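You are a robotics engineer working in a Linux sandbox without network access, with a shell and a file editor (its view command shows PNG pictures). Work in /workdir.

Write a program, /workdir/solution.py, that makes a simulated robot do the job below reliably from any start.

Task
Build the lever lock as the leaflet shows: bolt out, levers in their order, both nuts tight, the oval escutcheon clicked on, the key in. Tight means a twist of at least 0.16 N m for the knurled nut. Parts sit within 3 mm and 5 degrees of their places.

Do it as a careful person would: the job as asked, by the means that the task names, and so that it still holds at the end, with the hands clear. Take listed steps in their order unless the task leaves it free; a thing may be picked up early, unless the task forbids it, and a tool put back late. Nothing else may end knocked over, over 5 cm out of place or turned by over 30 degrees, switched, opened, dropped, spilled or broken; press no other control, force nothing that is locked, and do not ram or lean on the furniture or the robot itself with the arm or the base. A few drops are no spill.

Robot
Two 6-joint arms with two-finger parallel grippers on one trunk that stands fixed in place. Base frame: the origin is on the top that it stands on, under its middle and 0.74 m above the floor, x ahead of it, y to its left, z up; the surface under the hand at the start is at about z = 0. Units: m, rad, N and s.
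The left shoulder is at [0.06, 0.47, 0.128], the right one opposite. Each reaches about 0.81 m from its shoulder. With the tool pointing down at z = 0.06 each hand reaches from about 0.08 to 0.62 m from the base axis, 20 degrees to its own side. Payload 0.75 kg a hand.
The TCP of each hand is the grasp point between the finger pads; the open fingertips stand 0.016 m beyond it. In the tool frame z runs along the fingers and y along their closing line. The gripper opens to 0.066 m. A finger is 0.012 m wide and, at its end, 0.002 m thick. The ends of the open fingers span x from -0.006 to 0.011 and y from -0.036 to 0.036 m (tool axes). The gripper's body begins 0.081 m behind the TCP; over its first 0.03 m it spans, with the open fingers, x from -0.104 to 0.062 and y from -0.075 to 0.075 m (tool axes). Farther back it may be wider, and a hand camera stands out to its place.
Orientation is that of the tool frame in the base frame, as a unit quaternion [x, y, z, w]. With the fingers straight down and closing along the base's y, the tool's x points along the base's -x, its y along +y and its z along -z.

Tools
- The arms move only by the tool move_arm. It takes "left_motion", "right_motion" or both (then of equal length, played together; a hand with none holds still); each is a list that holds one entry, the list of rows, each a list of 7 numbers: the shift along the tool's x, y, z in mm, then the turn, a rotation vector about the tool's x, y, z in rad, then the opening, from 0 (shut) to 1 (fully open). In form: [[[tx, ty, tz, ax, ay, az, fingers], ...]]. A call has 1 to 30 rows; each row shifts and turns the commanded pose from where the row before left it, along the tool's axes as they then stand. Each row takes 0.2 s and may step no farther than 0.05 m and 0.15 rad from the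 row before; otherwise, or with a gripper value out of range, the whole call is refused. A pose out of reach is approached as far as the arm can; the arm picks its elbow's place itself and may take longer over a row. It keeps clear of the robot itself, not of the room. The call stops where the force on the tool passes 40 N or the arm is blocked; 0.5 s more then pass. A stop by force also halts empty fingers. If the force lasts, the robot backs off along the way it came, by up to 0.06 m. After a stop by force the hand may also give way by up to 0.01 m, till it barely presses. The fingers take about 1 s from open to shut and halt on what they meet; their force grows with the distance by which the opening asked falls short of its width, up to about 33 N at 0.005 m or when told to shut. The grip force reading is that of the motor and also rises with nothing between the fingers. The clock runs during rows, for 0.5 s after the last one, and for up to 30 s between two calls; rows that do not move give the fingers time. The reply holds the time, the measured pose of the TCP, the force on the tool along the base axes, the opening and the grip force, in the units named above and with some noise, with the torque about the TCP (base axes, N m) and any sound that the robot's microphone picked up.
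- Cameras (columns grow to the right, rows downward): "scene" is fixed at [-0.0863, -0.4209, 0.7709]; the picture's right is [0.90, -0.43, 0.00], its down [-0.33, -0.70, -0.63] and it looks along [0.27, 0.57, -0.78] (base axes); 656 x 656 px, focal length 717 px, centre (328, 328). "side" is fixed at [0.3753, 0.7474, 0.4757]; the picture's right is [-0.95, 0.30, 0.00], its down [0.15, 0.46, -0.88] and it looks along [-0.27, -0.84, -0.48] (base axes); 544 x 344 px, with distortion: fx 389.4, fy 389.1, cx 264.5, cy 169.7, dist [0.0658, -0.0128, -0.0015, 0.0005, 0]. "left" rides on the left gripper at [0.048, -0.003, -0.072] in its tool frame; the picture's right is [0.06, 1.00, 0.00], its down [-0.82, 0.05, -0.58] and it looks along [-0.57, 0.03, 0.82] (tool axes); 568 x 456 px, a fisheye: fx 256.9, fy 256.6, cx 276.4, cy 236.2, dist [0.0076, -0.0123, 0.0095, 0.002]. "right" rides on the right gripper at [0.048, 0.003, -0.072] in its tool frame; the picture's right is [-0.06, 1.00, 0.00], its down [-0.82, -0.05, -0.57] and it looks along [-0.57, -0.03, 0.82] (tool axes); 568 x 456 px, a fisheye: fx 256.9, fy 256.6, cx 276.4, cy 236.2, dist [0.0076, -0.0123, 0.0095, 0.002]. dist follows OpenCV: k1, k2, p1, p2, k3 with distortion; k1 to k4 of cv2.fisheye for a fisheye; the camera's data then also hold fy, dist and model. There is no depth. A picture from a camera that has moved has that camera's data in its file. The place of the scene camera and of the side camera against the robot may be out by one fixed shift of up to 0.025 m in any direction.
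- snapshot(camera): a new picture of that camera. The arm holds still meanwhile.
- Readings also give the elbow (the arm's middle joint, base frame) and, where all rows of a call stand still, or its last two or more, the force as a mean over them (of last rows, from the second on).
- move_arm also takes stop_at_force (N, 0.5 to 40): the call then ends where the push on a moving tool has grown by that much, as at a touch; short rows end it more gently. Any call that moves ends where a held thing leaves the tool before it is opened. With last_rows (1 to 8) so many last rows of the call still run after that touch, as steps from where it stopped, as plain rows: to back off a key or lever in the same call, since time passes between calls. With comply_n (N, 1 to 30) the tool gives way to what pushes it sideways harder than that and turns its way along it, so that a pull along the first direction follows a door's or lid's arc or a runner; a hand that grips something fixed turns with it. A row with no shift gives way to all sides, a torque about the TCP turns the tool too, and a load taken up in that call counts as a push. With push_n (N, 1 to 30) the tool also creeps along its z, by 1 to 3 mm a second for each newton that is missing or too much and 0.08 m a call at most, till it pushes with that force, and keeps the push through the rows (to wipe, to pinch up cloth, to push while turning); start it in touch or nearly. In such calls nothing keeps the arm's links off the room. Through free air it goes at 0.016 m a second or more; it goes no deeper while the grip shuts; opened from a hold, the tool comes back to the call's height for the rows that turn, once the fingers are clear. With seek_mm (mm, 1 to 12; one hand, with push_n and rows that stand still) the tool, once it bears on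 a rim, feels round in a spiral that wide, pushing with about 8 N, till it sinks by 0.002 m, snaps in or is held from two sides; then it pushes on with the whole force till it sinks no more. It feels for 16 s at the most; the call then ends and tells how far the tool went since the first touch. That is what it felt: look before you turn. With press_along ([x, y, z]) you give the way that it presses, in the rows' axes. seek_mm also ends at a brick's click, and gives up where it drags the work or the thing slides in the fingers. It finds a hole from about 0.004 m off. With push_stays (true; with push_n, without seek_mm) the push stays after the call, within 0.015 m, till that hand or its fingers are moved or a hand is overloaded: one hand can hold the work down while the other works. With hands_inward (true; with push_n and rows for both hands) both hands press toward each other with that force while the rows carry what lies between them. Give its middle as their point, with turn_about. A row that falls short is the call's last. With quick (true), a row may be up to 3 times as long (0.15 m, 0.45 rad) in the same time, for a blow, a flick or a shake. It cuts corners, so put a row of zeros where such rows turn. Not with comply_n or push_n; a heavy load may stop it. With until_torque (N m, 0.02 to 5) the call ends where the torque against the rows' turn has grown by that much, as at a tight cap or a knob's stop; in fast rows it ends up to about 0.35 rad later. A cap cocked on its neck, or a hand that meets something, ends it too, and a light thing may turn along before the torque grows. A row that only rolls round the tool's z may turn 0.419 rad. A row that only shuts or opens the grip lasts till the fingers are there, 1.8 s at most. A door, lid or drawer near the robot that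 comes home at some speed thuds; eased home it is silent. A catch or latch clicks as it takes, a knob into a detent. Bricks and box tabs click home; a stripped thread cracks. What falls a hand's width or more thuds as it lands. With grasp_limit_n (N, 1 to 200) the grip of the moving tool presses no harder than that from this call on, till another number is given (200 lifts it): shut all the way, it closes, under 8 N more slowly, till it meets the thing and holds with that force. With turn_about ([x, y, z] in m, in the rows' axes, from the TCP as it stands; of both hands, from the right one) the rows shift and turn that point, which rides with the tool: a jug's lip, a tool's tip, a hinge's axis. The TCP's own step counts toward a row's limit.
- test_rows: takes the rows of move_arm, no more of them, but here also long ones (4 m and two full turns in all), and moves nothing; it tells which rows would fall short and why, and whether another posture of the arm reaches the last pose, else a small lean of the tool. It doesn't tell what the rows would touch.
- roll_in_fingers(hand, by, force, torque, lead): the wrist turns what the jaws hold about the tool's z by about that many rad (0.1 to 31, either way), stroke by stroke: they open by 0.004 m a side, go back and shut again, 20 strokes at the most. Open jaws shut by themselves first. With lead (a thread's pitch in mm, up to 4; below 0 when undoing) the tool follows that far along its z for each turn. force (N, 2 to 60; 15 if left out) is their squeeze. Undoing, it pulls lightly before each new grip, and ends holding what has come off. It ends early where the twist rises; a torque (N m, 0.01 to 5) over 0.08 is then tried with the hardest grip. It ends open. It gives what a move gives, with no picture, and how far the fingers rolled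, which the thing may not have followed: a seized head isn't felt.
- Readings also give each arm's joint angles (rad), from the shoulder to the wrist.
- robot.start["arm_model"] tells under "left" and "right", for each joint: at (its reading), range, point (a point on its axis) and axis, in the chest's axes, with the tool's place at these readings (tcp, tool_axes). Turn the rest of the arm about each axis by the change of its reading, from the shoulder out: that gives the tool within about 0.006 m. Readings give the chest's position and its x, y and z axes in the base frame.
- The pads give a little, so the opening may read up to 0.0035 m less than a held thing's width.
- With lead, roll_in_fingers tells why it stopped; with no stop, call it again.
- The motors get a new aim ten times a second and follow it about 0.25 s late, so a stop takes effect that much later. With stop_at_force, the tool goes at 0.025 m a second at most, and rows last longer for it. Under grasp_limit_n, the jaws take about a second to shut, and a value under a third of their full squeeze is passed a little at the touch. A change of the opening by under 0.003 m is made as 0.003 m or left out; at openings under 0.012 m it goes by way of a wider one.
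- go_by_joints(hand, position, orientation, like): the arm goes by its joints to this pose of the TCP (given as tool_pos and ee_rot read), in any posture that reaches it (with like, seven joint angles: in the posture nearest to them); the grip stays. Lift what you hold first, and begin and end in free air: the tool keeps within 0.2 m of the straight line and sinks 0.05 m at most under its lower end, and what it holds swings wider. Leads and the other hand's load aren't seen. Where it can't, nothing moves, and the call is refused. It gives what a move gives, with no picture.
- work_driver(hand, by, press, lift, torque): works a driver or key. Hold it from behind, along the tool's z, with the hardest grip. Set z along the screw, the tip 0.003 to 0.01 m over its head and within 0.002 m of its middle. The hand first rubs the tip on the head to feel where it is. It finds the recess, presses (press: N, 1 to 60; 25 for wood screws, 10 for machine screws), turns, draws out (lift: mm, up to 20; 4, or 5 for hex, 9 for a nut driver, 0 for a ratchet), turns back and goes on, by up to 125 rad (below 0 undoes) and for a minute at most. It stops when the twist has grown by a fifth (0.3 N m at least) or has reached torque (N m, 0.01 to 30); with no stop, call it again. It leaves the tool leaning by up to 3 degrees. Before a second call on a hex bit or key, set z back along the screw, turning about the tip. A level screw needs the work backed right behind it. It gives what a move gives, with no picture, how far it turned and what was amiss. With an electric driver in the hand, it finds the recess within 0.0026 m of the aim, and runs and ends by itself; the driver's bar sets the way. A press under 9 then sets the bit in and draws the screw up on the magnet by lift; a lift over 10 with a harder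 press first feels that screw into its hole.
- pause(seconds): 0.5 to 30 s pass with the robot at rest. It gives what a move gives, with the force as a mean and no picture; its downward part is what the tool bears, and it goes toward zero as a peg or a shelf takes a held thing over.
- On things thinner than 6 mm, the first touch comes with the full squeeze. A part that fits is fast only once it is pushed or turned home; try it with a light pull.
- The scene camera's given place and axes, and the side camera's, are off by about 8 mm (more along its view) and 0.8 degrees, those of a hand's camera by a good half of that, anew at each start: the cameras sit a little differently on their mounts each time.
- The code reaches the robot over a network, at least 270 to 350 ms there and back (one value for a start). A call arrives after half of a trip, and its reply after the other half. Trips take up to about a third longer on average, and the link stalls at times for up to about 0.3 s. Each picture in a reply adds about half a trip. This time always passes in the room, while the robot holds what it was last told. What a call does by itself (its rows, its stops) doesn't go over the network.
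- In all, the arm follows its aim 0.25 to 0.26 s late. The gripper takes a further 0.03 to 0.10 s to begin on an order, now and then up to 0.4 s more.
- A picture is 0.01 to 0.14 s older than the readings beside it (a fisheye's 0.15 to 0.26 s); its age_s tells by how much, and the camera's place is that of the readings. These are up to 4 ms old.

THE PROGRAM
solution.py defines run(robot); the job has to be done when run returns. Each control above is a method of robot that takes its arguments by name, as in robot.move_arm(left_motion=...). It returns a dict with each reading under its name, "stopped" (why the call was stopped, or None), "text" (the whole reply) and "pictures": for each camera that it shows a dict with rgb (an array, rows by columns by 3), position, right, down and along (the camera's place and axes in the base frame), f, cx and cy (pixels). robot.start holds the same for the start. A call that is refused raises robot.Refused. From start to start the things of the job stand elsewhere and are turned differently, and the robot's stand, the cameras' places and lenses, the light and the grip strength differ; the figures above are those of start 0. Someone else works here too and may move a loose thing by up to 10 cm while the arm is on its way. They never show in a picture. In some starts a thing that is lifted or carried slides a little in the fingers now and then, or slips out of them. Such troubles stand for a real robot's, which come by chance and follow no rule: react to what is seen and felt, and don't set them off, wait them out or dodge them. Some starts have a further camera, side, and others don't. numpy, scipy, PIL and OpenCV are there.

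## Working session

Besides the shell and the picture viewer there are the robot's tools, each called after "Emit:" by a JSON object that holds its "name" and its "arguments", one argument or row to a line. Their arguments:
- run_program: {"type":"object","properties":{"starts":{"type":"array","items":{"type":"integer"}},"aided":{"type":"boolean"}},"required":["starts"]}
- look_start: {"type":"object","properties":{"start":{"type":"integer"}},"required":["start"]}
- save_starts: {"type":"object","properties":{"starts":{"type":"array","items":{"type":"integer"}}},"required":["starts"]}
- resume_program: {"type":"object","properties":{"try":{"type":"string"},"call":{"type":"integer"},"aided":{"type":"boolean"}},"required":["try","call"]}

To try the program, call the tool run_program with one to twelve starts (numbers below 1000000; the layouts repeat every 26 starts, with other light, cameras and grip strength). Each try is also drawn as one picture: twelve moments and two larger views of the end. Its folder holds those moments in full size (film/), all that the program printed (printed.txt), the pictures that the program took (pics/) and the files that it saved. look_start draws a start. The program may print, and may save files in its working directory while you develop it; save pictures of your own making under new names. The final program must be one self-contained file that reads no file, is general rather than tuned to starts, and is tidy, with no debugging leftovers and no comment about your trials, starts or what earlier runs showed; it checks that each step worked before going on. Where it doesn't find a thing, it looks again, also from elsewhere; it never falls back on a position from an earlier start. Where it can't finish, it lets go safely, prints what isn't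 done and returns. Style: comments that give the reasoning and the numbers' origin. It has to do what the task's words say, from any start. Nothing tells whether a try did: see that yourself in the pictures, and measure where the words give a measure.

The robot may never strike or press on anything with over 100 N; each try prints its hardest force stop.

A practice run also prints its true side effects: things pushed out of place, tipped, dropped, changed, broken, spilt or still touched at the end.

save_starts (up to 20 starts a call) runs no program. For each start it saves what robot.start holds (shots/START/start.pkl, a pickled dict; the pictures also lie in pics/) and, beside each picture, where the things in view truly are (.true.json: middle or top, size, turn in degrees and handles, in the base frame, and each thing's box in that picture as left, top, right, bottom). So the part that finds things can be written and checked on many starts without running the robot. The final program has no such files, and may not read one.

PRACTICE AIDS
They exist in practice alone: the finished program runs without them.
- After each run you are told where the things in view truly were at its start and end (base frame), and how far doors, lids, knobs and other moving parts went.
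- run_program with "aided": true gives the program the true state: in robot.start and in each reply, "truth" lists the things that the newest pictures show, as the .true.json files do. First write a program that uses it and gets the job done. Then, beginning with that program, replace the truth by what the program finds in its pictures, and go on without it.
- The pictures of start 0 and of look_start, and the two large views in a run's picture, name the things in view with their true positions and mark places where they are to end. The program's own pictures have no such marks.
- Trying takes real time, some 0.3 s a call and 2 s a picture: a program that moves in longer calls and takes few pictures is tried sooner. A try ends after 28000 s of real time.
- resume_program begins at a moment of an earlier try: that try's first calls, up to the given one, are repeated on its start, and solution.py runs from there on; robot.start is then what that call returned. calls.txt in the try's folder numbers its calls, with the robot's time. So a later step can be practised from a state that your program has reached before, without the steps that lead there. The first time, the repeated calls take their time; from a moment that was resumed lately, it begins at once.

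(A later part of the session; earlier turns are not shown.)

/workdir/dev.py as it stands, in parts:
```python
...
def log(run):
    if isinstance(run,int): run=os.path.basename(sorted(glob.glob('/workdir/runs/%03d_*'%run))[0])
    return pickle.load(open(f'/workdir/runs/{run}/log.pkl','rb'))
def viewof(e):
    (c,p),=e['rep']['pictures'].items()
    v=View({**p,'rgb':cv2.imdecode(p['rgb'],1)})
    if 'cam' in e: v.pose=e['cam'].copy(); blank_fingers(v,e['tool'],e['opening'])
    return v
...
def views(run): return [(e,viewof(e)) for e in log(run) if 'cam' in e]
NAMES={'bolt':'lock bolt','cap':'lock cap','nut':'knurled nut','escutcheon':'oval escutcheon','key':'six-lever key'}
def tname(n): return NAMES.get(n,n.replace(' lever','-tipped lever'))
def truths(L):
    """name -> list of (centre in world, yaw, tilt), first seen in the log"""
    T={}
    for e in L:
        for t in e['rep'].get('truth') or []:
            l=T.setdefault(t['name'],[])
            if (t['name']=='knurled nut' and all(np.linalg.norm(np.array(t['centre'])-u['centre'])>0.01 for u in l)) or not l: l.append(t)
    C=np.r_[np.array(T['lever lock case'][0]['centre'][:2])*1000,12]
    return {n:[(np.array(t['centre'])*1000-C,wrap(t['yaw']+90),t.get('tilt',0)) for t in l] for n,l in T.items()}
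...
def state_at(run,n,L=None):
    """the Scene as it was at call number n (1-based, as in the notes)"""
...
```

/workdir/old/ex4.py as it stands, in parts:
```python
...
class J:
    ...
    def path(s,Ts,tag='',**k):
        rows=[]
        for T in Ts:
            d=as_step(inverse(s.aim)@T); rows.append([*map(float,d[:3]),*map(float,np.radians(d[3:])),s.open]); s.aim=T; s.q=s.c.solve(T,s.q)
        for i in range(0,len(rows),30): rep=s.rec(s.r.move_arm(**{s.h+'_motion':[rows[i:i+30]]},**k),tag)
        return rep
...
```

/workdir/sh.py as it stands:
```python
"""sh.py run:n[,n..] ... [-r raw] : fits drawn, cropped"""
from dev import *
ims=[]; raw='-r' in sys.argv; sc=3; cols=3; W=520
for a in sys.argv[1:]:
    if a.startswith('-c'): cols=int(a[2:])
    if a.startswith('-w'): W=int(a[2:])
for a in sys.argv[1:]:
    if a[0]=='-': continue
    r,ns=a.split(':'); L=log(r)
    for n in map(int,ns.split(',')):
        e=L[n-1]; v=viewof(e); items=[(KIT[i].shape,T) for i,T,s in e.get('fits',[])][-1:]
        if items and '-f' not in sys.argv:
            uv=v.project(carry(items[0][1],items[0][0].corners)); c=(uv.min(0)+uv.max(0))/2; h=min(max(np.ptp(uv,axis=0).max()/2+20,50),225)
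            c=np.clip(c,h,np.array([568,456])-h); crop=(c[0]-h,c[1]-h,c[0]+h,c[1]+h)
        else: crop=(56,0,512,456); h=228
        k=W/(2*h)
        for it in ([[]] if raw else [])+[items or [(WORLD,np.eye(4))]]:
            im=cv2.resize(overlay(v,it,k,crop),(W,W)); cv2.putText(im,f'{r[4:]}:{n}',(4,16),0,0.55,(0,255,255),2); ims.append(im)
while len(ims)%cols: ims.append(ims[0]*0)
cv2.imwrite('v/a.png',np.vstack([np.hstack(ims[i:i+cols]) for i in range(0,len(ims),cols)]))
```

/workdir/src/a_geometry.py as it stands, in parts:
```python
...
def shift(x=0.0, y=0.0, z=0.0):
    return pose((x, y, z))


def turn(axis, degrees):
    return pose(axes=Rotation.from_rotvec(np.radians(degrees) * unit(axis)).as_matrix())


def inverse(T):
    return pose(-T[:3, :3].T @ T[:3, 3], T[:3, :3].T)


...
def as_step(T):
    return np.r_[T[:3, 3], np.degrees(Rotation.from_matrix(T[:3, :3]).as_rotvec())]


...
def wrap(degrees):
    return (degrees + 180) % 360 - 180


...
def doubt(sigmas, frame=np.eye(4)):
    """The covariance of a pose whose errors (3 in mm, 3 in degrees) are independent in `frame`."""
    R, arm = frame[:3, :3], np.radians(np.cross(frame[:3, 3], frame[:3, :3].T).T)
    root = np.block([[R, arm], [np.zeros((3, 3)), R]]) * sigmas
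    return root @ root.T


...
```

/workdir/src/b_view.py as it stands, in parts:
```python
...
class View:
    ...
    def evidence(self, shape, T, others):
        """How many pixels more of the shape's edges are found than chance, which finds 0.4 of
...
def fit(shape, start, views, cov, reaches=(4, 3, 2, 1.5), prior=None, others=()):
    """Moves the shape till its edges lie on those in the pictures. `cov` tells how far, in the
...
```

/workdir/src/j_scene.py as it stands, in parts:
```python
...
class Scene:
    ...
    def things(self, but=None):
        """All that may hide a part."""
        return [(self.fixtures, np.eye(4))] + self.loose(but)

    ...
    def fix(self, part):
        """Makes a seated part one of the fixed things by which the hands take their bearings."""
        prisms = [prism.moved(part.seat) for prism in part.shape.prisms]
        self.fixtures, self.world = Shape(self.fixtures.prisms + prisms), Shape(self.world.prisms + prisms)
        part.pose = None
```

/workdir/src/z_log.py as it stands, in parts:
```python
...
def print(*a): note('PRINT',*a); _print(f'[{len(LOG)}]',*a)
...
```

View /workdir/v/a.png

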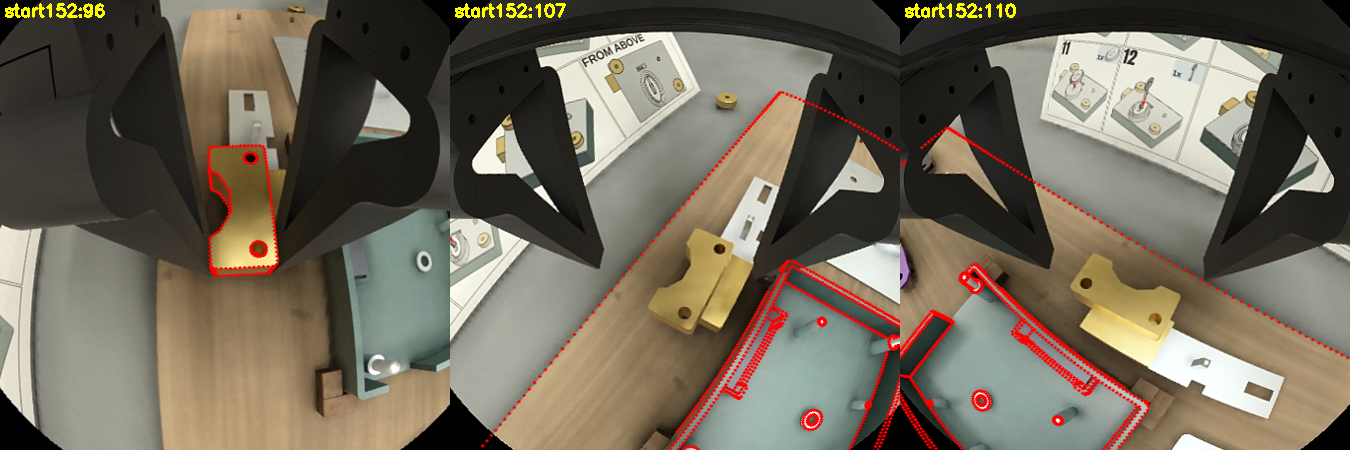

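```bash
cd /workdir; n=$(grep -n "===== key" runs/026_start147/notes.txt | cut -d: -f1); tail -n +$n runs/026_start147/notes.txt | grep -v "world" | sed 's/  */ /g' | cut -c1-170 | tail -40; grep -B3 -A1 "STOPPED" runs/026_start147/notes.txt | sed 's/  */ /g' | cut -c1-220 | head -40; grep -n "is_seated" -A14 src/e_parts.py; grep -n '"key"' -B3 -A12 src/e_parts.py | head -70
```

```text
[672] move 2.9 miss [-0.23 -1.42 1.86] 0.49deg F [0.7, -3.9, 0.0] open 43.9
[673] move 2.3 miss [-0.82 -0.02 1.44] 0.26deg F [-1.5, 3.7, -1.7] open 43.9
[674] move 1.7 miss [-0.02 0.38 1.15] 0.22deg F [-1.0, 3.9, -1.4] open 43.9
[675] grip 0 -> 26.9 31.4
[676] move 40.0 miss [0.6 1.56 2.76] 0.54deg F [-0.9, 4.7, -2.2] open 26.9
[677] hand key 0.37 n144 SLID d [-1.37 -0.01 -0.48 0.9 1.38 0.1 ] seat [ -65.15 -261.23 38.84 -1.58 -1.38 0.54] | err [-0.2 -3.1 -1.2] yaw 0.5 tilt 2.1/2
[677] -- lead_in
[678] move 267.6 miss [-1.44 -0.98 0.07] 1.16deg F [0.7, -1.2, -0.1] open 26.9
[679] hand key 0.54 n146 SLID d [-0.14 0.12 0.03 0.04 -1.55 -0.27] seat [-1.78 1.25 44.86 0.64 0.36 -0.49] | err [ 0.5 -1.2 -2.1] yaw 0.5 tilt 0.7/1
[680] move 4.5 miss [-1.08 -0.06 1.29] 0.24deg F [0.1, 0.2, -0.6] open 26.9
[681] move 1.7 miss [0.63 1.45 0.18] 0.17deg F [0.4, -0.1, -0.8] open 26.9
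[682] move 1.6 miss [ 1.42 0.54 -1.51] 0.10deg F [1.4, -0.3, 0.5] open 26.9
[683] move 2.1 miss [ 1.52 -0.27 0.31] 0.38deg F [1.5, -1.4, 0.0] open 26.9
[684] hand key 0.49 n146 SLID d [-0.14 0.01 0.1 -0.01 0.53 -0.05] seat [ 2.16 -0.92 40.58 -0.69 -0.29 0.06] | err [ 0.9 -1.4 -2.4] yaw 0.1 tilt 0.7/1
[685] move 1.7 miss [-0.85 1.79 -1.22] 0.58deg F [-0.6, -0.4, -0.8] open 26.9
[686] move 2.3 miss [ 0.34 1.38 -0.91] 0.31deg F [-0.2, -1.0, -1.5] open 26.9
[687] move 1.7 miss [-0.67 -0.72 1.19] 0.37deg F [0.3, 0.4, -0.2] open 26.9
[688] move 1.5 miss [ 0.23 -0.12 0.59] 0.21deg F [0.4, 0.3, -1.0] open 26.9
[689] hand key 0.54 n147 SLID d [ 0.32 0.04 -0.24 0.13 -1.04 -0.27] seat [ 0.48 0.79 40.96 0.85 -0.24 -0.2 ] | err [ 1.3 -0.8 -2. ] yaw -0.2 tilt 0.9/1
[690] move 0.7 miss [-1.39 0.61 -0.95] 0.40deg F [1.1, -0.8, -0.5] open 26.9
[691] move 1.8 miss [ 0. -0.39 -0.15] 0.17deg F [-0.3, -0.2, 0.1] open 26.9
[692] hand key 0.57 n147 SLID d [-0.07 -0.1 0.06 -0.09 0.27 0.43] seat [-0.25 -0.97 40.43 -0.42 0.29 0.45] | err [ 1. -1.7 -2.6] yaw 0.5 tilt 0.5/1
[693] move 0.4 miss [ 0.49 0.44 -0.35] 0.16deg F [0.3, 1.1, 0.0] open 26.9
[694] hand key 0.57 n147 SLID d [-0.06 0.05 0.05 0.07 -0.01 -0.26] seat [ 0.62 0.49 40.11 -0.08 -0.1 -0.12] | err [ 0.5 -1.5 -1.9] yaw -0.1 tilt 0.1/1
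[695] move 9.6 miss [-1.16 0.03 -0.66] 0.19deg F [-0.3, -0.4, -0.6] open 26.9
[696] hand key 0.57 n142 SLID d [-0.11 -0.03 0.02 0.03 0.72 0.1 ] seat [-1.2 -0.9 29.72 -0.71 0.09 -0.07] | err [ 0.9 -1.4 -2.3] yaw -0.1 tilt 0.7/1
[697] move 8.3 miss [-0.78 0.29 -0.35] 0.16deg F [-0.4, -0.2, -1.2] open 26.9
[698] hand key 0.55 n128 SLID d [ 0.43 0.04 -0.55 0.05 -0.55 -0.41] seat [-0.39 0.65 20.83 0.65 -0.2 -0.31] | err [ 0.5 -0.8 -3.2] yaw -0.3 tilt 0.7/2
[699] move 20.8 miss [-0.06 -0.25 0.07] 0.18deg F [-0.4, 0.0, 0.5] open 26.9
[700] hand key 0.52 n98 SLID d [-0.62 0.02 0.2 -0.03 1.51 0.57] seat [-0.7 -1.3 0.16 -1.32 0.25 0.41] | err [ 0.5 -1.3 -2.9] yaw 0.4 tilt 1.3/3
[701] grip 40.0 -> 39.8 0.1
[702] move 35.0 miss [ 0.04 -0.12 0.26] 0.29deg F [1.5, -2.5, 1.4] open 39.8
[703] grip 66.0 -> 66.0 0.1
[703] -- check_seat
[704] track key 0.55 n108 d [-0.09 -1.72 -0.67 -2.14 -0.3 -0.22] | err [ 0.7 -1.1 -3.7] yaw -0.2 tilt 2.2/3
[704] -- put_away
[705] grip 70.0 -> 66.0 0.1
[707] move 305.8 miss [-2.13 -1.64 -0.82] 1.20deg F [-1.7, -0.6, -0.2] open 66.0
[707] -- put_away
[707] PRINT BAD []
[35] world 0.74 n86 jump [-1.8 1.01 2.36 -0.04 -0.16 0.15]
[35] hand spring comb 0.71 n148 d [ 0.46 -0.02 -0.9 0. -1.16 -0. ] seat [122.52 221.83 0.35 -0.91 -0.46 -79.69] | err [-0.7 2. -1.2] yaw -179.7 tilt 0.9/0
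[35] -- lead_in
[38] STOPPED move_arm stopped in row 27 (left hand): the held thing left the tool; the commanded pose is now the measured one
[38] move 260.9 miss [2.41 1.85 0.41] 0.65deg F [-0.4, -0.5, 1.9] open 17.0
--
[186] world 0.71 n74 jump [ 0.14 0.03 0.23 0.01 0.04 -0.01]
[186] hand bolt 0.82 n209 d [ 0.06 0.12 0.2 -0.02 0.24 -0.16] seat [ 126.66 -117.71 -5.93 -1.62 -1.48 -169.19] | err [-0.5 -0.9 -1.4] yaw -0.2 tilt 1.5/1
[186] -- set_down
[189] STOPPED move_arm stopped in row 12 (right hand): the held thing left the tool; the commanded pose is now the measured one
[189] move 114.7 miss [1.16 0.49 4.68] 0.50deg F [-1.4, -1.3, 0.6] open 4.1
--
[354] move 12.9 miss [ 0.06 1.15 -1.23] 0.09deg F [-1.4, 0.5, -0.1] open 37.7
[355] move 1.7 miss [-0.04 0.36 -0.73] 0.15deg F [1.7, -0.3, -0.8] open 37.7
[356] grip 0 -> 17.7 31.1
[357] STOPPED move_arm stopped in row 5 (left hand): the held thing left the tool; the commanded pose is now the measured one
[357] move 20.0 miss [-1.82 0.53 -7.96] 0.39deg F [-0.7, 0.4, -1.1] open 0.0
--
[539] move 6.1 miss [-1.01 1.67 -1.67] 0.60deg F [-1.6, 1.9, -0.7] open 34.7
[540] move 2.6 miss [ 0.25 -1.42 1.08] 0.47deg F [0.0, -0.7, 0.0] open 34.7
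[541] move 1.8 miss [-0.03 0.17 -1.87] 0.47deg F [0.6, -0.4, -0.5] open 34.7
[542] STOPPED roll_in_fingers the twist at the wrist rose to the torque asked for
[542] rolled 6.58 5
--
[543] track nut 0.69 n80 d [0.27 0.33 0.48 1.06 1.36 0.12] | err [0.4 0.2 0.5] yaw 19.1 tilt 1.7/0
[544] move 5.6 miss [ 1.31 0.51 -1.75] 0.43deg F [1.3, -0.4, -0.4] open 34.3
[545] move 2.2 miss [-0.4 -0.19 0.45] 0.34deg F [-0.6, 0.7, -0.1] open 34.3
[546] STOPPED roll_in_fingers it turns too hard, or the strokes slip, at about 0.17 N m
[546] rolled 1.484 3
--
[608] world 0.64 n360 jump [-0.09 0.18 0.1 0.01 -0. 0.14]
[608] track nut 0.76 n80 d [ 0.53 0.42 -0.13 -0.2 -0.07 0. ] | err [ 0.5 0.4 -1.1] yaw -168.0 tilt 0.2/0
[609] move 1.9 miss [ 0.25 0.19 -0.09] 0.41deg F [1.0, -0.8, 0.1] open 34.7
[610] STOPPED roll_in_fingers the grip shut on nothing
[610] rolled 6.301 5
--
[615] move 1.3 miss [-0.98 1.54 -0.66] 0.47deg F [-0.1, -0.5, 0.5] open 35.0
[616] move 1.9 miss [ 1.71 -1.07 1.78] 0.33deg F [0.7, -1.0, -0.7] open 35.0
[617] move 2.7 miss [-1.68 0.32 -0.24] 0.31deg F [0.1, 0.4, -0.7] open 35.0
[618] STOPPED roll_in_fingers the twist at the wrist rose to the torque asked for
121:    def is_seated(self, T, pinned):
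122-        """Whether that pose is down in its place; if not `pinned`, to within a few mm."""
123-        aside, high, askew = (1.8, 1.5, 4) if pinned else (6, 4, 12)
124-        middle = pose(self.shape.middle)
125-        offs = [as_step(inverse(self.seat @ alike @ middle) @ T @ middle) for alike in self.alike]
126-        return any(np.hypot(*off[:2]) < aside and off[2] < high and np.abs(off[3:5]).max() < askew
127-                   and (abs(off[5]) < askew or len(offs) > 2) for off in offs)
128-
129-    @property
130-    def middle(self):
131-        return carry(self.pose, self.shape.middle)
132-
133-
134-def brink(axis, end):
135-    """A thin part's pose when it is raised by 72 degrees about one of its ends."""
235-    # From straight above, the hand's camera would see the ring alone and not where the tip is.
236-    grip.holds = [hold for hold in grip.holds if abs(carry(hold, (48, 0, -72))[1]) > 40]
237-    grips = [grip, Grip((0, 0, 45), X, 5.3, 2, (90, -90), False, cost=3, clear=-1.2)]
238:    return Part("key", shape, "steel", shift(*KEYHOLE, FLOOR), grips, RIM + 17.5 - FLOOR, 3, (0, 0, 60),
239-                rests=[turn(X, 90), turn(X, -90)], perches=[turn(Y, -90), turn(Y, 81)])
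240-
241-
242-def kit():
243-    """The parts in the order of the leaflet's steps."""
244-    levers = [("red", 19.0, -1.4), ("white", 13.2, 1.6), ("blue", 16.1, 0.1),
245-              ("black", 21.0, -2.4), ("green", 14.6, 0.8), ("purple", 17.6, -0.7)]
246-    return [comb(), ward(), bolt(), *(lever(colour, level, *cut) for level, (colour, *cut) in enumerate(levers)),
247-            cap(), *map(nut, STUDS), escutcheon(), key()]
```

```bash
cd /workdir; python3 - <<'E'
from dev import *
for run in sorted(glob.glob('runs/02[0-6]_*')):
    r=os.path.basename(run)
    try: L=log(r)
    except: continue
    K=[(i+1,t) for i,e in enumerate(L) for t in e['rep'].get('truth') or [] if t['name']=='six-lever key']
    C=[t for e in L for t in e['rep'].get('truth') or [] if t['name']=='lever lock case']
    if not K or not C: continue
    n,t=K[-1]; c=np.array(t['centre'])*1000-np.r_[np.array(C[-1]['centre'][:2])*1000,0]
    if np.hypot(*c[:2])>30: continue
    N=[l for l in open(run+'/notes.txt') if 'track key' in l or 'hand key' in l]
    print(r,c.round(1),t['tilt'],round(wrap(t['yaw']+90)),'|',N[-2].split('seat')[1].split('yaw')[0].replace('  ',' ') if 'seat' in N[-2] else '','|',' '.join(N[-1].split()[3:])[:70])
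E
sed -n 222,240p src/e_parts.py; grep -n "KEYHOLE\|^FLOOR\|^RIM" src/e_parts.py; python3 sh.py 026_start147:694,698,700,704 -r -c4 -w400
```

```text
020_start11 [-7. 25. 53.] 79 47 |  | 0.37 n200 d [ 0.09 0.24 -0.16 0.03 -0.03 -0.01] | err [-0.1 1.1 0.9] y
020_start12 [-10.   8.  57.] 1 -27 |  [-0.06 -1.92 -0.09 -0.84 -0.14 0.09] | err [-0.2 -1.3 -1.1]  | 0.65 n107 d [ 0.46 -0.71 -0.51 -0.8 -1.15 0.1 ] | err [ 0.6 -0.1 -0.5]
020_start15 [-11.   8.  57.] 3 0 |  [-0.76 1.37 -1.67 1.03 0.26 -0.07] | err [-0.4 1.8 -2.7]  | 0.51 n77 d [ 1.51 0.79 1.39 1.22 -2.54 -0.22] | err [0.8 1.1 1.3] yaw 
020_start16 [-12.   8.  57.] 3 -14 |  [ 0.37 -1.42 1.09 0.24 0.06 -0.25] | err [ 0.4 -2.6 -1.9]  | 0.54 n104 d [ 1.5 -0.8 0.21 -0.82 -2.68 0.05] | err [ 0.5 -1.2 0.2] ya
020_start2 [-11.   7.  57.] 2 0 |  [-0.37 -1.54 0.42 0.09 0.14 0.2 ] | err [-0.1 -1.4 -1.6]  | 0.64 n109 d [ 1.17 -0.55 0.1 -0.51 -2.36 -0.44] | err [0.6 1. 0.1] yaw
020_start21 [-12.   7.  57.] 2 1 |  | 0.71 n197 d [ 1.12 -0.8 -0.29 -0.55 -2.92 0.71] | err [ 1. 0.6 -0.3] y
020_start4 [-12.   8.  57.] 3 0 |  | 0.61 n272 d [ 1.56 -0.7 -0.57 -0.56 -2.97 -0.09] | err [ 0.4 -0.3 -0.6
021_start33 [-10.   8.  57.] 1 0 |  [-0.38 -0.11 -0.72 0.15 -0.23 -0.56] | err [-0.5 -0.2 -1.7]  | 0.50 n109 d [ 1.29 -1.13 -0.07 -1.59 -2.52 -0.72] | err [-0.6 0. -0.1]
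021_start39 [-19.   8. 110.] 28 -179 |  [ 3.66 -2.1 47.69 -2.08 -0.68 -0.08] | err [13.2 -0.6 -4.3]  | 0.34 n159 d [-0.12 -0. 0.1 0.21 -0.33 -0.23] seat [ 4.04 -3.1 49.36 -2
021_start40 [-11.   8.  57.] 1 0 |  [-0.84 -1.52 0.61 -1.08 0.11 0.13] | err [-0.8 -1.7 -1.4]  | 0.55 n105 d [ 1.84 -0.74 -0.89 -0.9 -2.78 0.28] | err [ 0.8 -0.1 -0.9]
021_start44 [-11.   8.  57.] 1 2 |  [-0.05 1.07 0.23 0.62 0.06 0.12] | err [-0. -0.4 -1.8]  | 0.56 n116 d [ 0.59 0.09 -0.94 0.34 -1.3 0.68] | err [ 0.6 -0.2 -1. ] y
022_start54 [-12.   7.  57.] 2 1 |  [-0.23 0.74 1.26 -0.63 0.13 1.12] | err [ 0.9 1.2 -1.7]  | 0.59 n117 d [ 0.94 0.29 -0.65 0.43 -2.55 -0.5 ] | err [ 1.1 1. -0.7] y
022_start57 [-11.   8.  57.] 1 0 |  [-0.24 2.1  1.22 1.27 0.27 0.57] | err [-0.  1.2 -0.8]  | 0.62 n121 d [ 0.28 -0.27 -0.89 -0.58 -1.27 1.88] | err [ 0.3 0.1 -0.9]
022_start59 [-11.   8.  57.] 2 2 |  [-0.14 -0.38 0.19 -0.73 -0.14 0.11] | err [-0.2 0.2 -1.8]  | 0.63 n115 d [ 0.76 -0.23 0.42 -0.53 -2.31 1.31] | err [0.1 0.1 0.4] ya
022_start62 [-11.   8.  57.] 1 -2 |  [-0.56 -1.12 0.95 -0.43 0.26 0.42] | err [-0.4 0.2 -2.1]  | 0.62 n112 d [ 0.59 -0.36 -1.39 -0.6 -1.83 -1.83] | err [ 0.3 0.1 -1.4]
022_start72 [-12.   7.  57.] 2 0 |  [ 0.1  0.4 -1.73 0.36 0.01 0.32] | err [ 0.1 2.1 -1.7]  | 0.49 n108 d [ 1.35 0.58 -1.31 0.93 -2.85 -0.7 ] | err [ 1.3 0.9 -1.4] 
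022_start73 [-11.   8.  57.] 2 -3 |  [-0.68 1.33 0.25 1.3  0.17 0.2 ] | err [ 0.4 1.4 -1.8]  | 0.54 n121 d [ 1.44 0.11 -0.51 0.11 -3.27 -2.25] | err [ 0. 0.1 -0.6] y
022_start81 [-11.   8.  57.] 0 1 |  [-0.15 1.28 0.07 1.04 -0.26 -0.58] | err [0.5 0.3 0.1]  | 0.57 n127 d [-0.32 -0.04 -0.84 0.12 -0.06 -2.14] | err [ 0.5 -0.3 -0.8
023_start108 [-11.   8.  57.] 2 1 |  [-0.16 0.45 -0.18 0.36 0.16 0.08] | err [-0. -0.8 -1.2]  | 0.65 n114 d [ 1.24 -0.03 -0.34 -0.28 -3.03 1.09] | err [ 0. 0.1 -0.4] 
023_start58 [-10.   8.  57.] 1 1 |  [-0.33 0.2  0.29 0.3 -0.01 -0.24] | err [-0.3 -0. -0.7]  | 0.63 n124 d [ 0.88 -0.21 -0.47 -0.24 -1.56 -0.14] | err [-0.3 -0. -0.5
023_start61 [-11.   8.  57.] 1 0 |  [-0.65 1.08 0.92 1.61 0.1  0.07] | err [ 0.4 -0.1 -1.1]  | 0.61 n111 d [ 0.02 -0.3 -0.85 -0.26 -0.62 -0.01] | err [ 0.6 -0.1 -0.9
023_start67 [-11.   7.  57.] 2 0 |  [-0.15 -1.53 -0.12 -1.67 -0.13 0.4 ] | err [ 0.8 0.7 -0.1]  | 0.59 n112 d [ 0.88 -0.23 -0.19 -0.38 -2.14 1.23] | err [ 0.3 1. -0.2] 
023_start68 [-12.   8.  57.] 2 1 |  [0.07 1.05 0.82 0.67 0.06 0.66] | err [ 1.1 0.6 -1.2]  | 0.63 n107 d [ 1.16 -0.52 -0.27 -0.85 -2.76 1.29] | err [ 1.1 0.1 -0.3]
023_start71 [-10.   9.  57.] 2 -1 |  | 0.54 n198 d [ 0.65 -1.23 -1.16 -2.05 -1.4 -0.21] | err [-0.4 -0.7 -1.2
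023_start75 [-11.   7.  57.] 2 -1 |  [ 0.04 -0.21 2.56 1.52 -0.27 -0.41] | err [-0.2 -0.3 -1.5]  | 0.65 n122 d [ 0.86 -0.43 0.08 -0.43 -2.16 -1.52] | err [0.3 0.9 0. ] y
023_start76 [-11.   8.  57.] 2 -1 |  [ 0.2 -0.54 0.65 -0.29 0.04 0.06] | err [ 0.2 0.7 -0.3]  | 0.60 n116 d [ 0.55 -0.92 -0.05 -1.39 -1.76 0.03] | err [ 0.3 0.1 -0.1]
024_start100 [-11.   7.  64.] 3 0 |  | 0.54 n80 d [ 0.16 -0.72 -0.89 -0.65 -0.46 0.99] | err [ 0.8 0.8 -7.9] 
024_start87 [-12.   8.  57.] 2 -1 |  [-0.4  0.23 1.67 0.47 -0.15 -0.24] | err [ 0.5 -0.1 -1.3]  | 0.66 n106 d [ 1.17 -0.51 -0.22 -0.86 -2.38 -0.17] | err [ 1.4 0.1 -0.3
024_start89 [-11.   9.  60.] 3 -1 |  [-0.57 -0.04 1.32 0.19 0.22 -0.15] | err [ 0.6 -0.2 -1.7]  | 0.64 n119 d [-0.04 -0.7 0.25 -1.02 -0.97 0.97] | err [ 0.2 -1. -2.8] y
024_start91 [-10.   8.  99.] 3 -1 |  [-0.39 0.58 40.41 0.24 -0.12 -0.12] | err [ 1.5 -1.6 -0.6]  | 0.53 n184 SLID d [-0.48 0.03 0.15 -0.33 1.44 -0.16] seat [-0.06 -4.76 
024_start95 [-11.   8.  57.] 3 0 |  [-0.24 0.64 -0.14 0.66 -0.8 -0.5 ] | err [-0.8 0.2 -0.1]  | 0.58 n114 d [ 1.17 0.33 -0.32 0.49 -3.02 0.04] | err [-0. -0. -0.4] ya
024_start96 [-11.   7.  57.] 2 0 |  [ 0.54 -0.83 -0.83 -0.01 0.11 0.19] | err [-0.4 0.2 -0.8]  | 0.53 n133 d [-0. 0.08 -1.23 0.11 -0.91 -0.59] | err [ 0.3 1. -1.2] yaw
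025_start119 [-10.   8.  57.] 2 -95 |  | 0.28 n280 d [ 4.18 -0.2 -0.93 -0.65 -7.18 -2.49] | err [-1.1 0.4 -1.3]
026_start130 [-11.   9.  57.] 2 2 |  | 0.54 n209 d [ 0.63 -0.99 -0.15 -2.02 -1.64 2.27] | err [ 0.6 -0.3 -0.2
026_start131 [-11.   8.  57.] 3 -1 |  [ 0.53 0.52 -0.12 1.16 -0.51 -0.7 ] | err [ 0.1 0.7 -0.1]  | 0.58 n123 d [ 1.48 -0.63 -0.51 -0.72 -3.17 -0.95] | err [ 0.2 -0.1 -0.
026_start138 [-11.   8.  57.] 0 1 |  [-0.71 0.42 -0.64 0.72 0.4  0.81] | err [-0.4 -0.1 -1.6]  | 0.52 n112 d [ 0.5 -0.15 -0.84 -0.26 -1.13 1.21] | err [ 0.7 0. -0.9] y
026_start141 [-11.   9.  57.] 2 -1 |  [ 1.22 -1.05 1.6 -0.04 -0.58 -0.4 ] | err [ 0.8 -2. -1.4]  | 0.64 n118 d [ 0.87 -0.83 -0.12 -0.96 -2.02 -0.11] | err [ 0.4 -1.1 -0.
026_start142 [-11.   8.  57.] 2 -1 |  [-0.49 -1.17 -0.72 -1.38 -0.12 -0.65] | err [-0.6 -0.2 -1.7]  | 0.62 n107 d [ 0.73 -0.96 -1.18 -1.3 -2.06 1.53] | err [ 0.2 -0. -1.2] 
026_start143 [-12.   8.  57.] 2 1 |  [ 0.22 -0.79 1.14 -0.51 0.04 0.74] | err [ 1.4 -0.2 0.1]  | 0.62 n123 d [ 0.22 -0.31 -1.17 -0.26 -1.33 -0.77] | err [ 1.4 0.1 -1.2
026_start147 [-11.   9.  60.] 3 0 |  [-0.7 -1.3  0.16 -1.32 0.25 0.41] | err [ 0.5 -1.3 -2.9]  | 0.55 n108 d [-0.09 -1.72 -0.67 -2.14 -0.3 -0.22] | err [ 0.7 -1.1 -3.7
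026_start148 [-11.   8.  57.] 2 -1 |  [ 0.27 -1.65 1.07 -0.62 -0.21 -0.18] | err [ 0.1 -0.2 -0.9]  | 0.59 n109 d [ 1.05 -0.71 -0.22 -0.84 -2.23 -0.22] | err [ 0.4 -0.1 -0.
             for a, b in zip(ring, np.roll(ring, 1, 0))]
    shape = Shape([Prism(rim, 0, 1, [top], rims=""), Prism(top, 3.4, 3.5, [slot], rims="")], lines, 1.5)
    grips = [Grip((0, 0, 1), Y, 33, 3, clear=-1.2), Grip((0, 0, 1), X, 56.4, 3, cost=4, clear=-1.2),
             Grip((0, 0, 1.5), Y, 33, 4, ANY_PITCH, False, clear=-1.2)]
    return Part("escutcheon", shape, "steel", shift(*BOSS, RIM + 13), grips, 2, 5, alike=[turn(Z, 180)],
                falls=[turn(X, 180)], brinks=[brink(Y, (28.2, 0, 0))])


def key():
    shape = Shape([Prism(oval(0, 0, 2.65, corners=16), 0, 57, rims="bs"),
                   Prism(oval(0, 70, 14, corners=32), -1.9, 1.9, [oval(0, 70, 7.7)], turn(X, 90)),
                   Prism(box(-13.2, -2, -1.2, 1.2), 5.5, 17)], spacing=1.5)
    grip = Grip((0, 0, 70), X, 28, 5, ANY_PITCH, clear=-1.2)
    # From straight above, the hand's camera would see the ring alone and not where the tip is.
    grip.holds = [hold for hold in grip.holds if abs(carry(hold, (48, 0, -72))[1]) > 40]
    grips = [grip, Grip((0, 0, 45), X, 5.3, 2, (90, -90), False, cost=3, clear=-1.2)]
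    return Part("key", shape, "steel", shift(*KEYHOLE, FLOOR), grips, RIM + 17.5 - FLOOR, 3, (0, 0, 60),
                rests=[turn(X, 90), turn(X, -90)], perches=[turn(Y, -90), turn(Y, 81)])

10:FLOOR, RIM = 3.0, 23.0              # heights of the case's floor and of its walls
11:PIVOT, KEYHOLE, BOSS = (22, -34), (-10, 8), (-16.5, 7.9)
25:              Prism(oval(*KEYHOLE, 5.8), FLOOR, 7, [oval(*KEYHOLE, 3)], rims="t"),
198:                   Prism(oval(*BOSS, 31.4, 18.9, 32), CAP, 13, [keyhole + KEYHOLE]),
238:    return Part("key", shape, "steel", shift(*KEYHOLE, FLOOR), grips, RIM + 17.5 - FLOOR, 3, (0, 0, 60),
```

View /workdir/v/a.png

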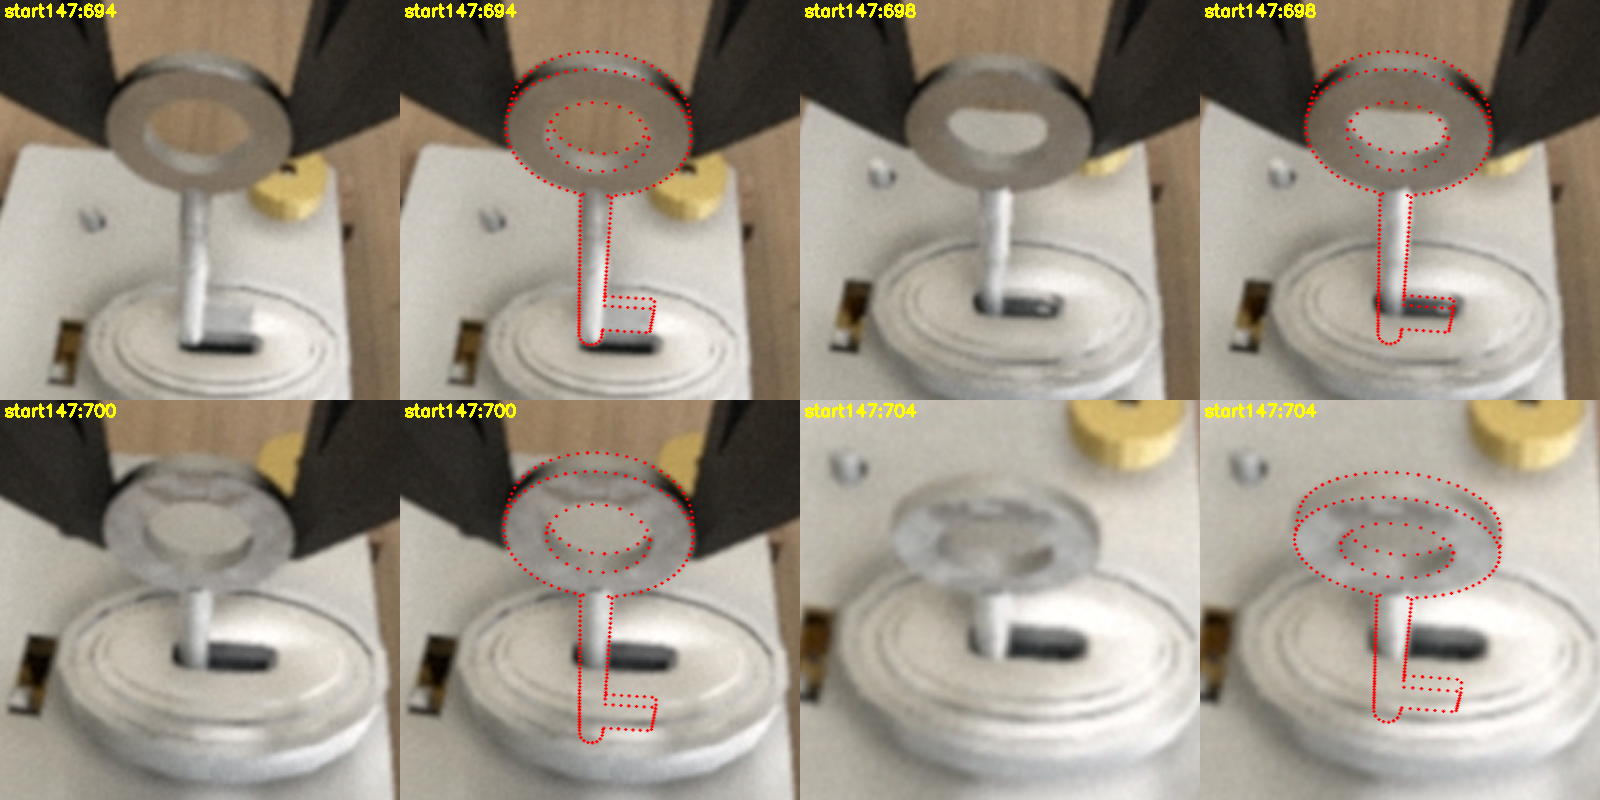

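```bash
cd /workdir; sed -n 100,222p src/b_view.py; cat ex/late.py; cat > s51.py <<'E'
from dev import *
for r in sys.argv[1:]:
    L=log(r); n=max(i for i,e in enumerate(L) if 'cam' in e and any(f[0]==13 for f in e['fits']))+1
    sc=state_at(r,n,L); sc.fix(sc.parts[9]); k=sc.parts[13]; v=viewof(L[n-1]); others=sc.things(k)
    t=[t for t in L[n-1]['rep']['truth'] if t['name']=='six-lever key'][0]
    out=[]
    for z in (0,4,7.5):
        G=shift(z=z)@k.seat; piv=shift(z=34-z); cov=doubt((0.4,0.4,0.5,2.5,2.5,3),piv)
        fs=[fit(k.shape,G@piv@turn(X,a)@turn(Y,b)@inverse(piv),[v],cov,prior=G,others=others) for a in (-3,0,3) for b in (-3,0)]
        f=max(fs,key=lambda f:v.evidence(k.shape,f.pose,others)); out.append(f"z{z}: s{f.support:.2f} e{v.evidence(k.shape,f.pose,others):.0f} {as_step(inverse(k.seat)@f.pose)[[2,3,4]].round(1)}")
    print(r,round(t['centre'][2]*1000),' | '.join(out),flush=True)
E
python3 s51.py 026_start147 024_start89 024_start100 026_start148 026_start143 026_start142 026_start141 026_start138 026_start131 024_start95 024_start96 024_start87
```

```text
        along = unit(self.project(points + 0.2 * tangents) - pixels)
        broadside = np.linalg.norm(np.cross(tangents, unit(self.eye - points)), axis=1)
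        return index, pixels, along[:, ::-1] * (1, -1), shape.weights[index] * broadside

    def matches(self, outline, slides, spread):
        """For each slide of an outline over the picture (one for all its samples, or one for
        each), the weight of the samples that lie on edges."""
        _, pixels, normals, weights = outline
        maps, stride = self.edge_maps(spread), len(pixels) // 200 + 1
        way = np.round(np.arctan2(normals[::stride, 1], normals[::stride, 0]) * 8 / np.pi).astype(int) % 8
        at = np.round(pixels[::stride] + slides.reshape(len(slides), -1, 2)[:, ::stride]).astype(int)
        at = np.clip(at, 0, (maps.shape[2] - 1, maps.shape[1] - 1))
        return maps[way, at[..., 1], at[..., 0]] @ weights[::stride] * stride / 255

    def trace(self, pixels, normals, reach):
        """Looks `reach` pixels to both sides of each pixel for the likeliest edge. Gives its
        offset, its strength (0 to 1) and which way it turns brighter."""
        steps = np.arange(-reach - 1.5, reach + 1.6, 0.5)
        along = normals[:, ::-1] * (1, -1)
        line = pixels[:, None] + normals[:, None] * steps[:, None]
        profile = sum(self.sample(self.smoothed, line + k * along[:, None]) for k in (-1, 0, 1)) / 3
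        slope = profile[:, 2:] - profile[:, :-2]
        steep = np.sqrt((slope ** 2).mean(2))
        strength = steep / (profile[:, 1:-1].mean(2) + 40)
        strength = strength ** 2 / (strength ** 2 + 0.03 ** 2) * self.is_free(line[:, 1:-1])
        peak = (steep[:, 1:-1] >= steep[:, :-2]) & (steep[:, 1:-1] > steep[:, 2:])
        merit = peak * strength[:, 1:-1] * steep[:, 1:-1] ** 0.3 * np.exp(-(steps[2:-2] / (reach + 0.5)) ** 2)
        rows, best = np.arange(len(pixels)), merit.argmax(1) + 1
        left, mid, right = (steep[rows, best + k] for k in (-1, 0, 1))
        offset = steps[best + 1] + 0.25 * np.clip((right - left) / np.maximum(2 * mid - left - right, 1e-6), -1, 1)
        found = strength[rows, best] * (merit.max(1) > 0)
        return offset, found, slope[rows, best].mean(1) / np.maximum(mid, 1e-6)

    def evidence(self, shape, T, others):
        """How many pixels more of the shape's edges are found than chance, which finds 0.4 of
        them, would give. Edges that fall together in the picture count once."""
        index, pixels, normals, weights = self.outline(shape, T, others)
        if not len(index):
            return 0.0
        offset, found, _ = self.trace(pixels, normals, 1.5)
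        lengths = weights * shape.spacing * self.focal[0] / np.linalg.norm(carry(T, shape.points[index]) - self.eye, axis=1)
        apart = pixels[:, None] - pixels
        near = np.exp(-((apart * normals).sum(2) / 2.5) ** 2 - (cross2(apart, normals) / 5) ** 2) * (normals @ normals.T) ** 8
        crowd = near @ lengths / (5 * np.sqrt(np.pi))
        return (lengths / np.maximum(crowd, 1)) @ (found * np.exp(-(offset / 1.2) ** 2) - 0.4)


class Fit:
    """A fitted pose, its covariance, how much of the shape's visible edges was found there
    (0 to 1), and how many samples that rests on."""

    def __init__(self, T, cov, support=0.0, count=0.0):
        self.pose, self.cov, self.support, self.count = T, cov, support, count
        self.rating = support


def fit(shape, start, views, cov, reaches=(4, 3, 2, 1.5), prior=None, others=()):
    """Moves the shape till its edges lie on those in the pictures. `cov` tells how far, in the
    shape's own axes, the pose is expected to differ from `prior`. A seventh unknown takes up
    glare, which makes bright faces look a fraction of a pixel wider all round."""
    T, glare = start, 0.0
    prior = start if prior is None else prior
    pull = np.eye(7) / 0.4 ** 2
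    pull[:6, :6] = np.linalg.inv(cov)
    for reach in reaches:
        traces = []
        for view in views:
            index, pixels, normals, weights = view.outline(shape, T, others)
            if len(index):
                offset, found, sign = view.trace(pixels, normals, reach)
                aims = (pixels * normals).sum(1) + offset
                traces.append((view, shape.points[index], normals, aims, weights, found, sign))
        if not traces:
            return Fit(prior, cov)
        for _ in range(3):
            H, g = pull.copy(), -pull @ np.r_[as_step(inverse(prior) @ T), glare]
            support = count = 0.0
            for view, points, normals, aims, weights, found, sign in traces:
                at = (view.project(carry(T, points + 0.05 * np.eye(4, 3)[:, None])) * normals).sum(2)
                across = (at[:3] - at[3]).T / 0.05
                J = np.c_[across, np.radians(np.cross(points, across)), -sign]
                miss = aims - at[3] + glare * sign
                # Neighbouring samples err together, so each counts as if it were off by a pixel.
                w = weights * found / (1 + (miss / (0.3 * reach + 0.1)) ** 2) ** 2
                H += J.T @ (J * w[:, None])
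                g += J.T @ (w * miss)
                support += (weights * found * np.exp(-(miss / 1.2) ** 2)).sum()
                count += weights.sum()
            step = np.linalg.solve(H, g)
            T, glare = T @ as_pose(step[:6]), glare + step[6]
    return Fit(T, np.linalg.inv(H)[:6, :6], support / max(count, 1e-6), count)


def sweep(view, shape, poses, radius, spread=2, others=(), keep=4):
    """Slides the shape, at each of the poses, up to `radius` pixels over the picture. Gives the
    best (score, pose); a slide is taken as a swing of the pose about the camera."""
    steps = np.arange(-(radius // spread) * spread, radius + 1, spread)
    slides = grid(steps, steps, [0])[:, :2]
    results = []
    for T in poses:
        outline = _, pixels, _, weights = view.outline(shape, T, others)
        if len(pixels) < 8:
            continue
        scores = view.matches(outline, slides, spread) / weights.sum()
        middle = pixels.mean(0)
        a, b = view.rays(np.array([middle, middle + slides[scores.argmax()]]))
        swing = pose(axes=Rotation.from_rotvec(np.cross(a, b)).as_matrix())
        results.append((scores.max(), pose(view.eye) @ swing @ pose(-view.eye) @ T))
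    return sorted(results, key=lambda result: -result[0])[:keep]


def slide(views, shape, T, radius):
    """Slides the shape level by up to `radius` mm, in all views at once; gives the best (score, pose)."""
    steps = np.linspace(-radius, radius, 13)
    shifts, middle = grid(steps, steps, [0]), carry(T, shape.middle)
    scores, count = 0, 10
    for view in views:
        outline = view.outline(shape, T)
        if len(outline[0]):
            spread = int(np.clip(round(0.8 * radius / 6 * view.focal[0] / np.linalg.norm(view.eye - middle)), 1, 4))
            scores = scores + view.matches(outline, view.project(middle + shifts) - view.project(middle), spread)
            count += outline[3].sum()
    return np.max(scores) / count, pose(shifts[np.argmax(scores)]) @ T
def work(robot):
    CTX['budget']=2700
    scene = Scene(robot); survey(scene); bad=[]
    for part in [scene.parts[i] for i in (9,10,12,13,11)]:
        ok=assemble(scene, part)
        if not ok:
            bad.append(part.name)
            for arm in scene.arms: put_away(scene, arm)
        if part.name=='cap':
            if not ok: break
            scene.fix(part)
    for arm in scene.arms:
        put_away(scene, arm); scene.park(arm)
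    print('BAD',bad)
026_start147 60 z0: s0.54 e39 [-0.  -2.2 -0.5] | z4: s0.54 e41 [ 3.8 -4.9 -0. ] | z7.5: s0.27 e-50 [ 7.4 -3.   0.5]
024_start89 60 z0: s0.62 e87 [ 0.1 -0.6 -1.3] | z4: s0.62 e77 [ 3.7 -4.3 -1.5] | z7.5: s0.31 e-48 [ 7.4 -3.1 -2.3]
024_start100 64 z0: s0.53 e31 [-0.  -0.5 -1.6] | z4: s0.48 e21 [ 3.9 -0.8 -3.1] | z7.5: s0.44 e11 [ 7.5 -1.9 -1.7]
026_start148 57 z0: s0.58 e56 [-0.  -0.8 -2.4] | z4: s0.53 e38 [ 3.8 -3.3 -2.7] | z7.5: s0.31 e-34 [ 7.5 -2.1 -0.4]
026_start143 57 z0: s0.61 e80 [-0.  -1.8 -2. ] | z4: s0.35 e-22 [ 3.9 -2.4 -2.5] | z7.5: s0.22 e-81 [ 7.4 -2.7 -2.4]
026_start142 57 z0: s0.58 e61 [-0.1 -1.9 -2.6] | z4: s0.49 e27 [ 3.8 -4.  -2.4] | z7.5: s0.30 e-41 [ 7.5 -2.7 -2.9]
026_start141 57 z0: s0.63 e75 [ 0.  -1.  -2.1] | z4: s0.49 e17 [ 3.7 -4.  -2.6] | z7.5: s0.33 e-31 [ 7.4 -3.6 -2.7]
026_start138 57 z0: s0.53 e36 [-0.1 -0.9 -1.3] | z4: s0.45 e3 [ 3.8 -3.7 -1.9] | z7.5: s0.26 e-49 [ 7.4 -3.1 -2.1]
026_start131 57 z0: s0.59 e71 [-0.  -1.2 -3.5] | z4: s0.39 e-7 [ 3.7 -3.8 -2.9] | z7.5: s0.21 e-89 [ 7.8  2.9 -2.7]
024_start95 57 z0: s0.57 e58 [-0.   0.2 -3.5] | z4: s0.46 e16 [ 3.8 -2.7 -3. ] | z7.5: s0.24 e-65 [7.7 3.2 0.1]
024_start96 57 z0: s0.56 e72 [-0.3  3.2 -1.7] | z4: s0.26 e-70 [ 4.2 -1.3 -2.4] | z7.5: s0.30 e-51 [ 7.6 -1.3 -1.7]
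024_start87 57 z0: s0.66 e50 [-0.  -0.9 -2.5] | z4: s0.59 e24 [ 3.7 -3.2 -1.8] | z7.5: s0.33 e-27 [ 7.5 -1.6 -2. ]
```

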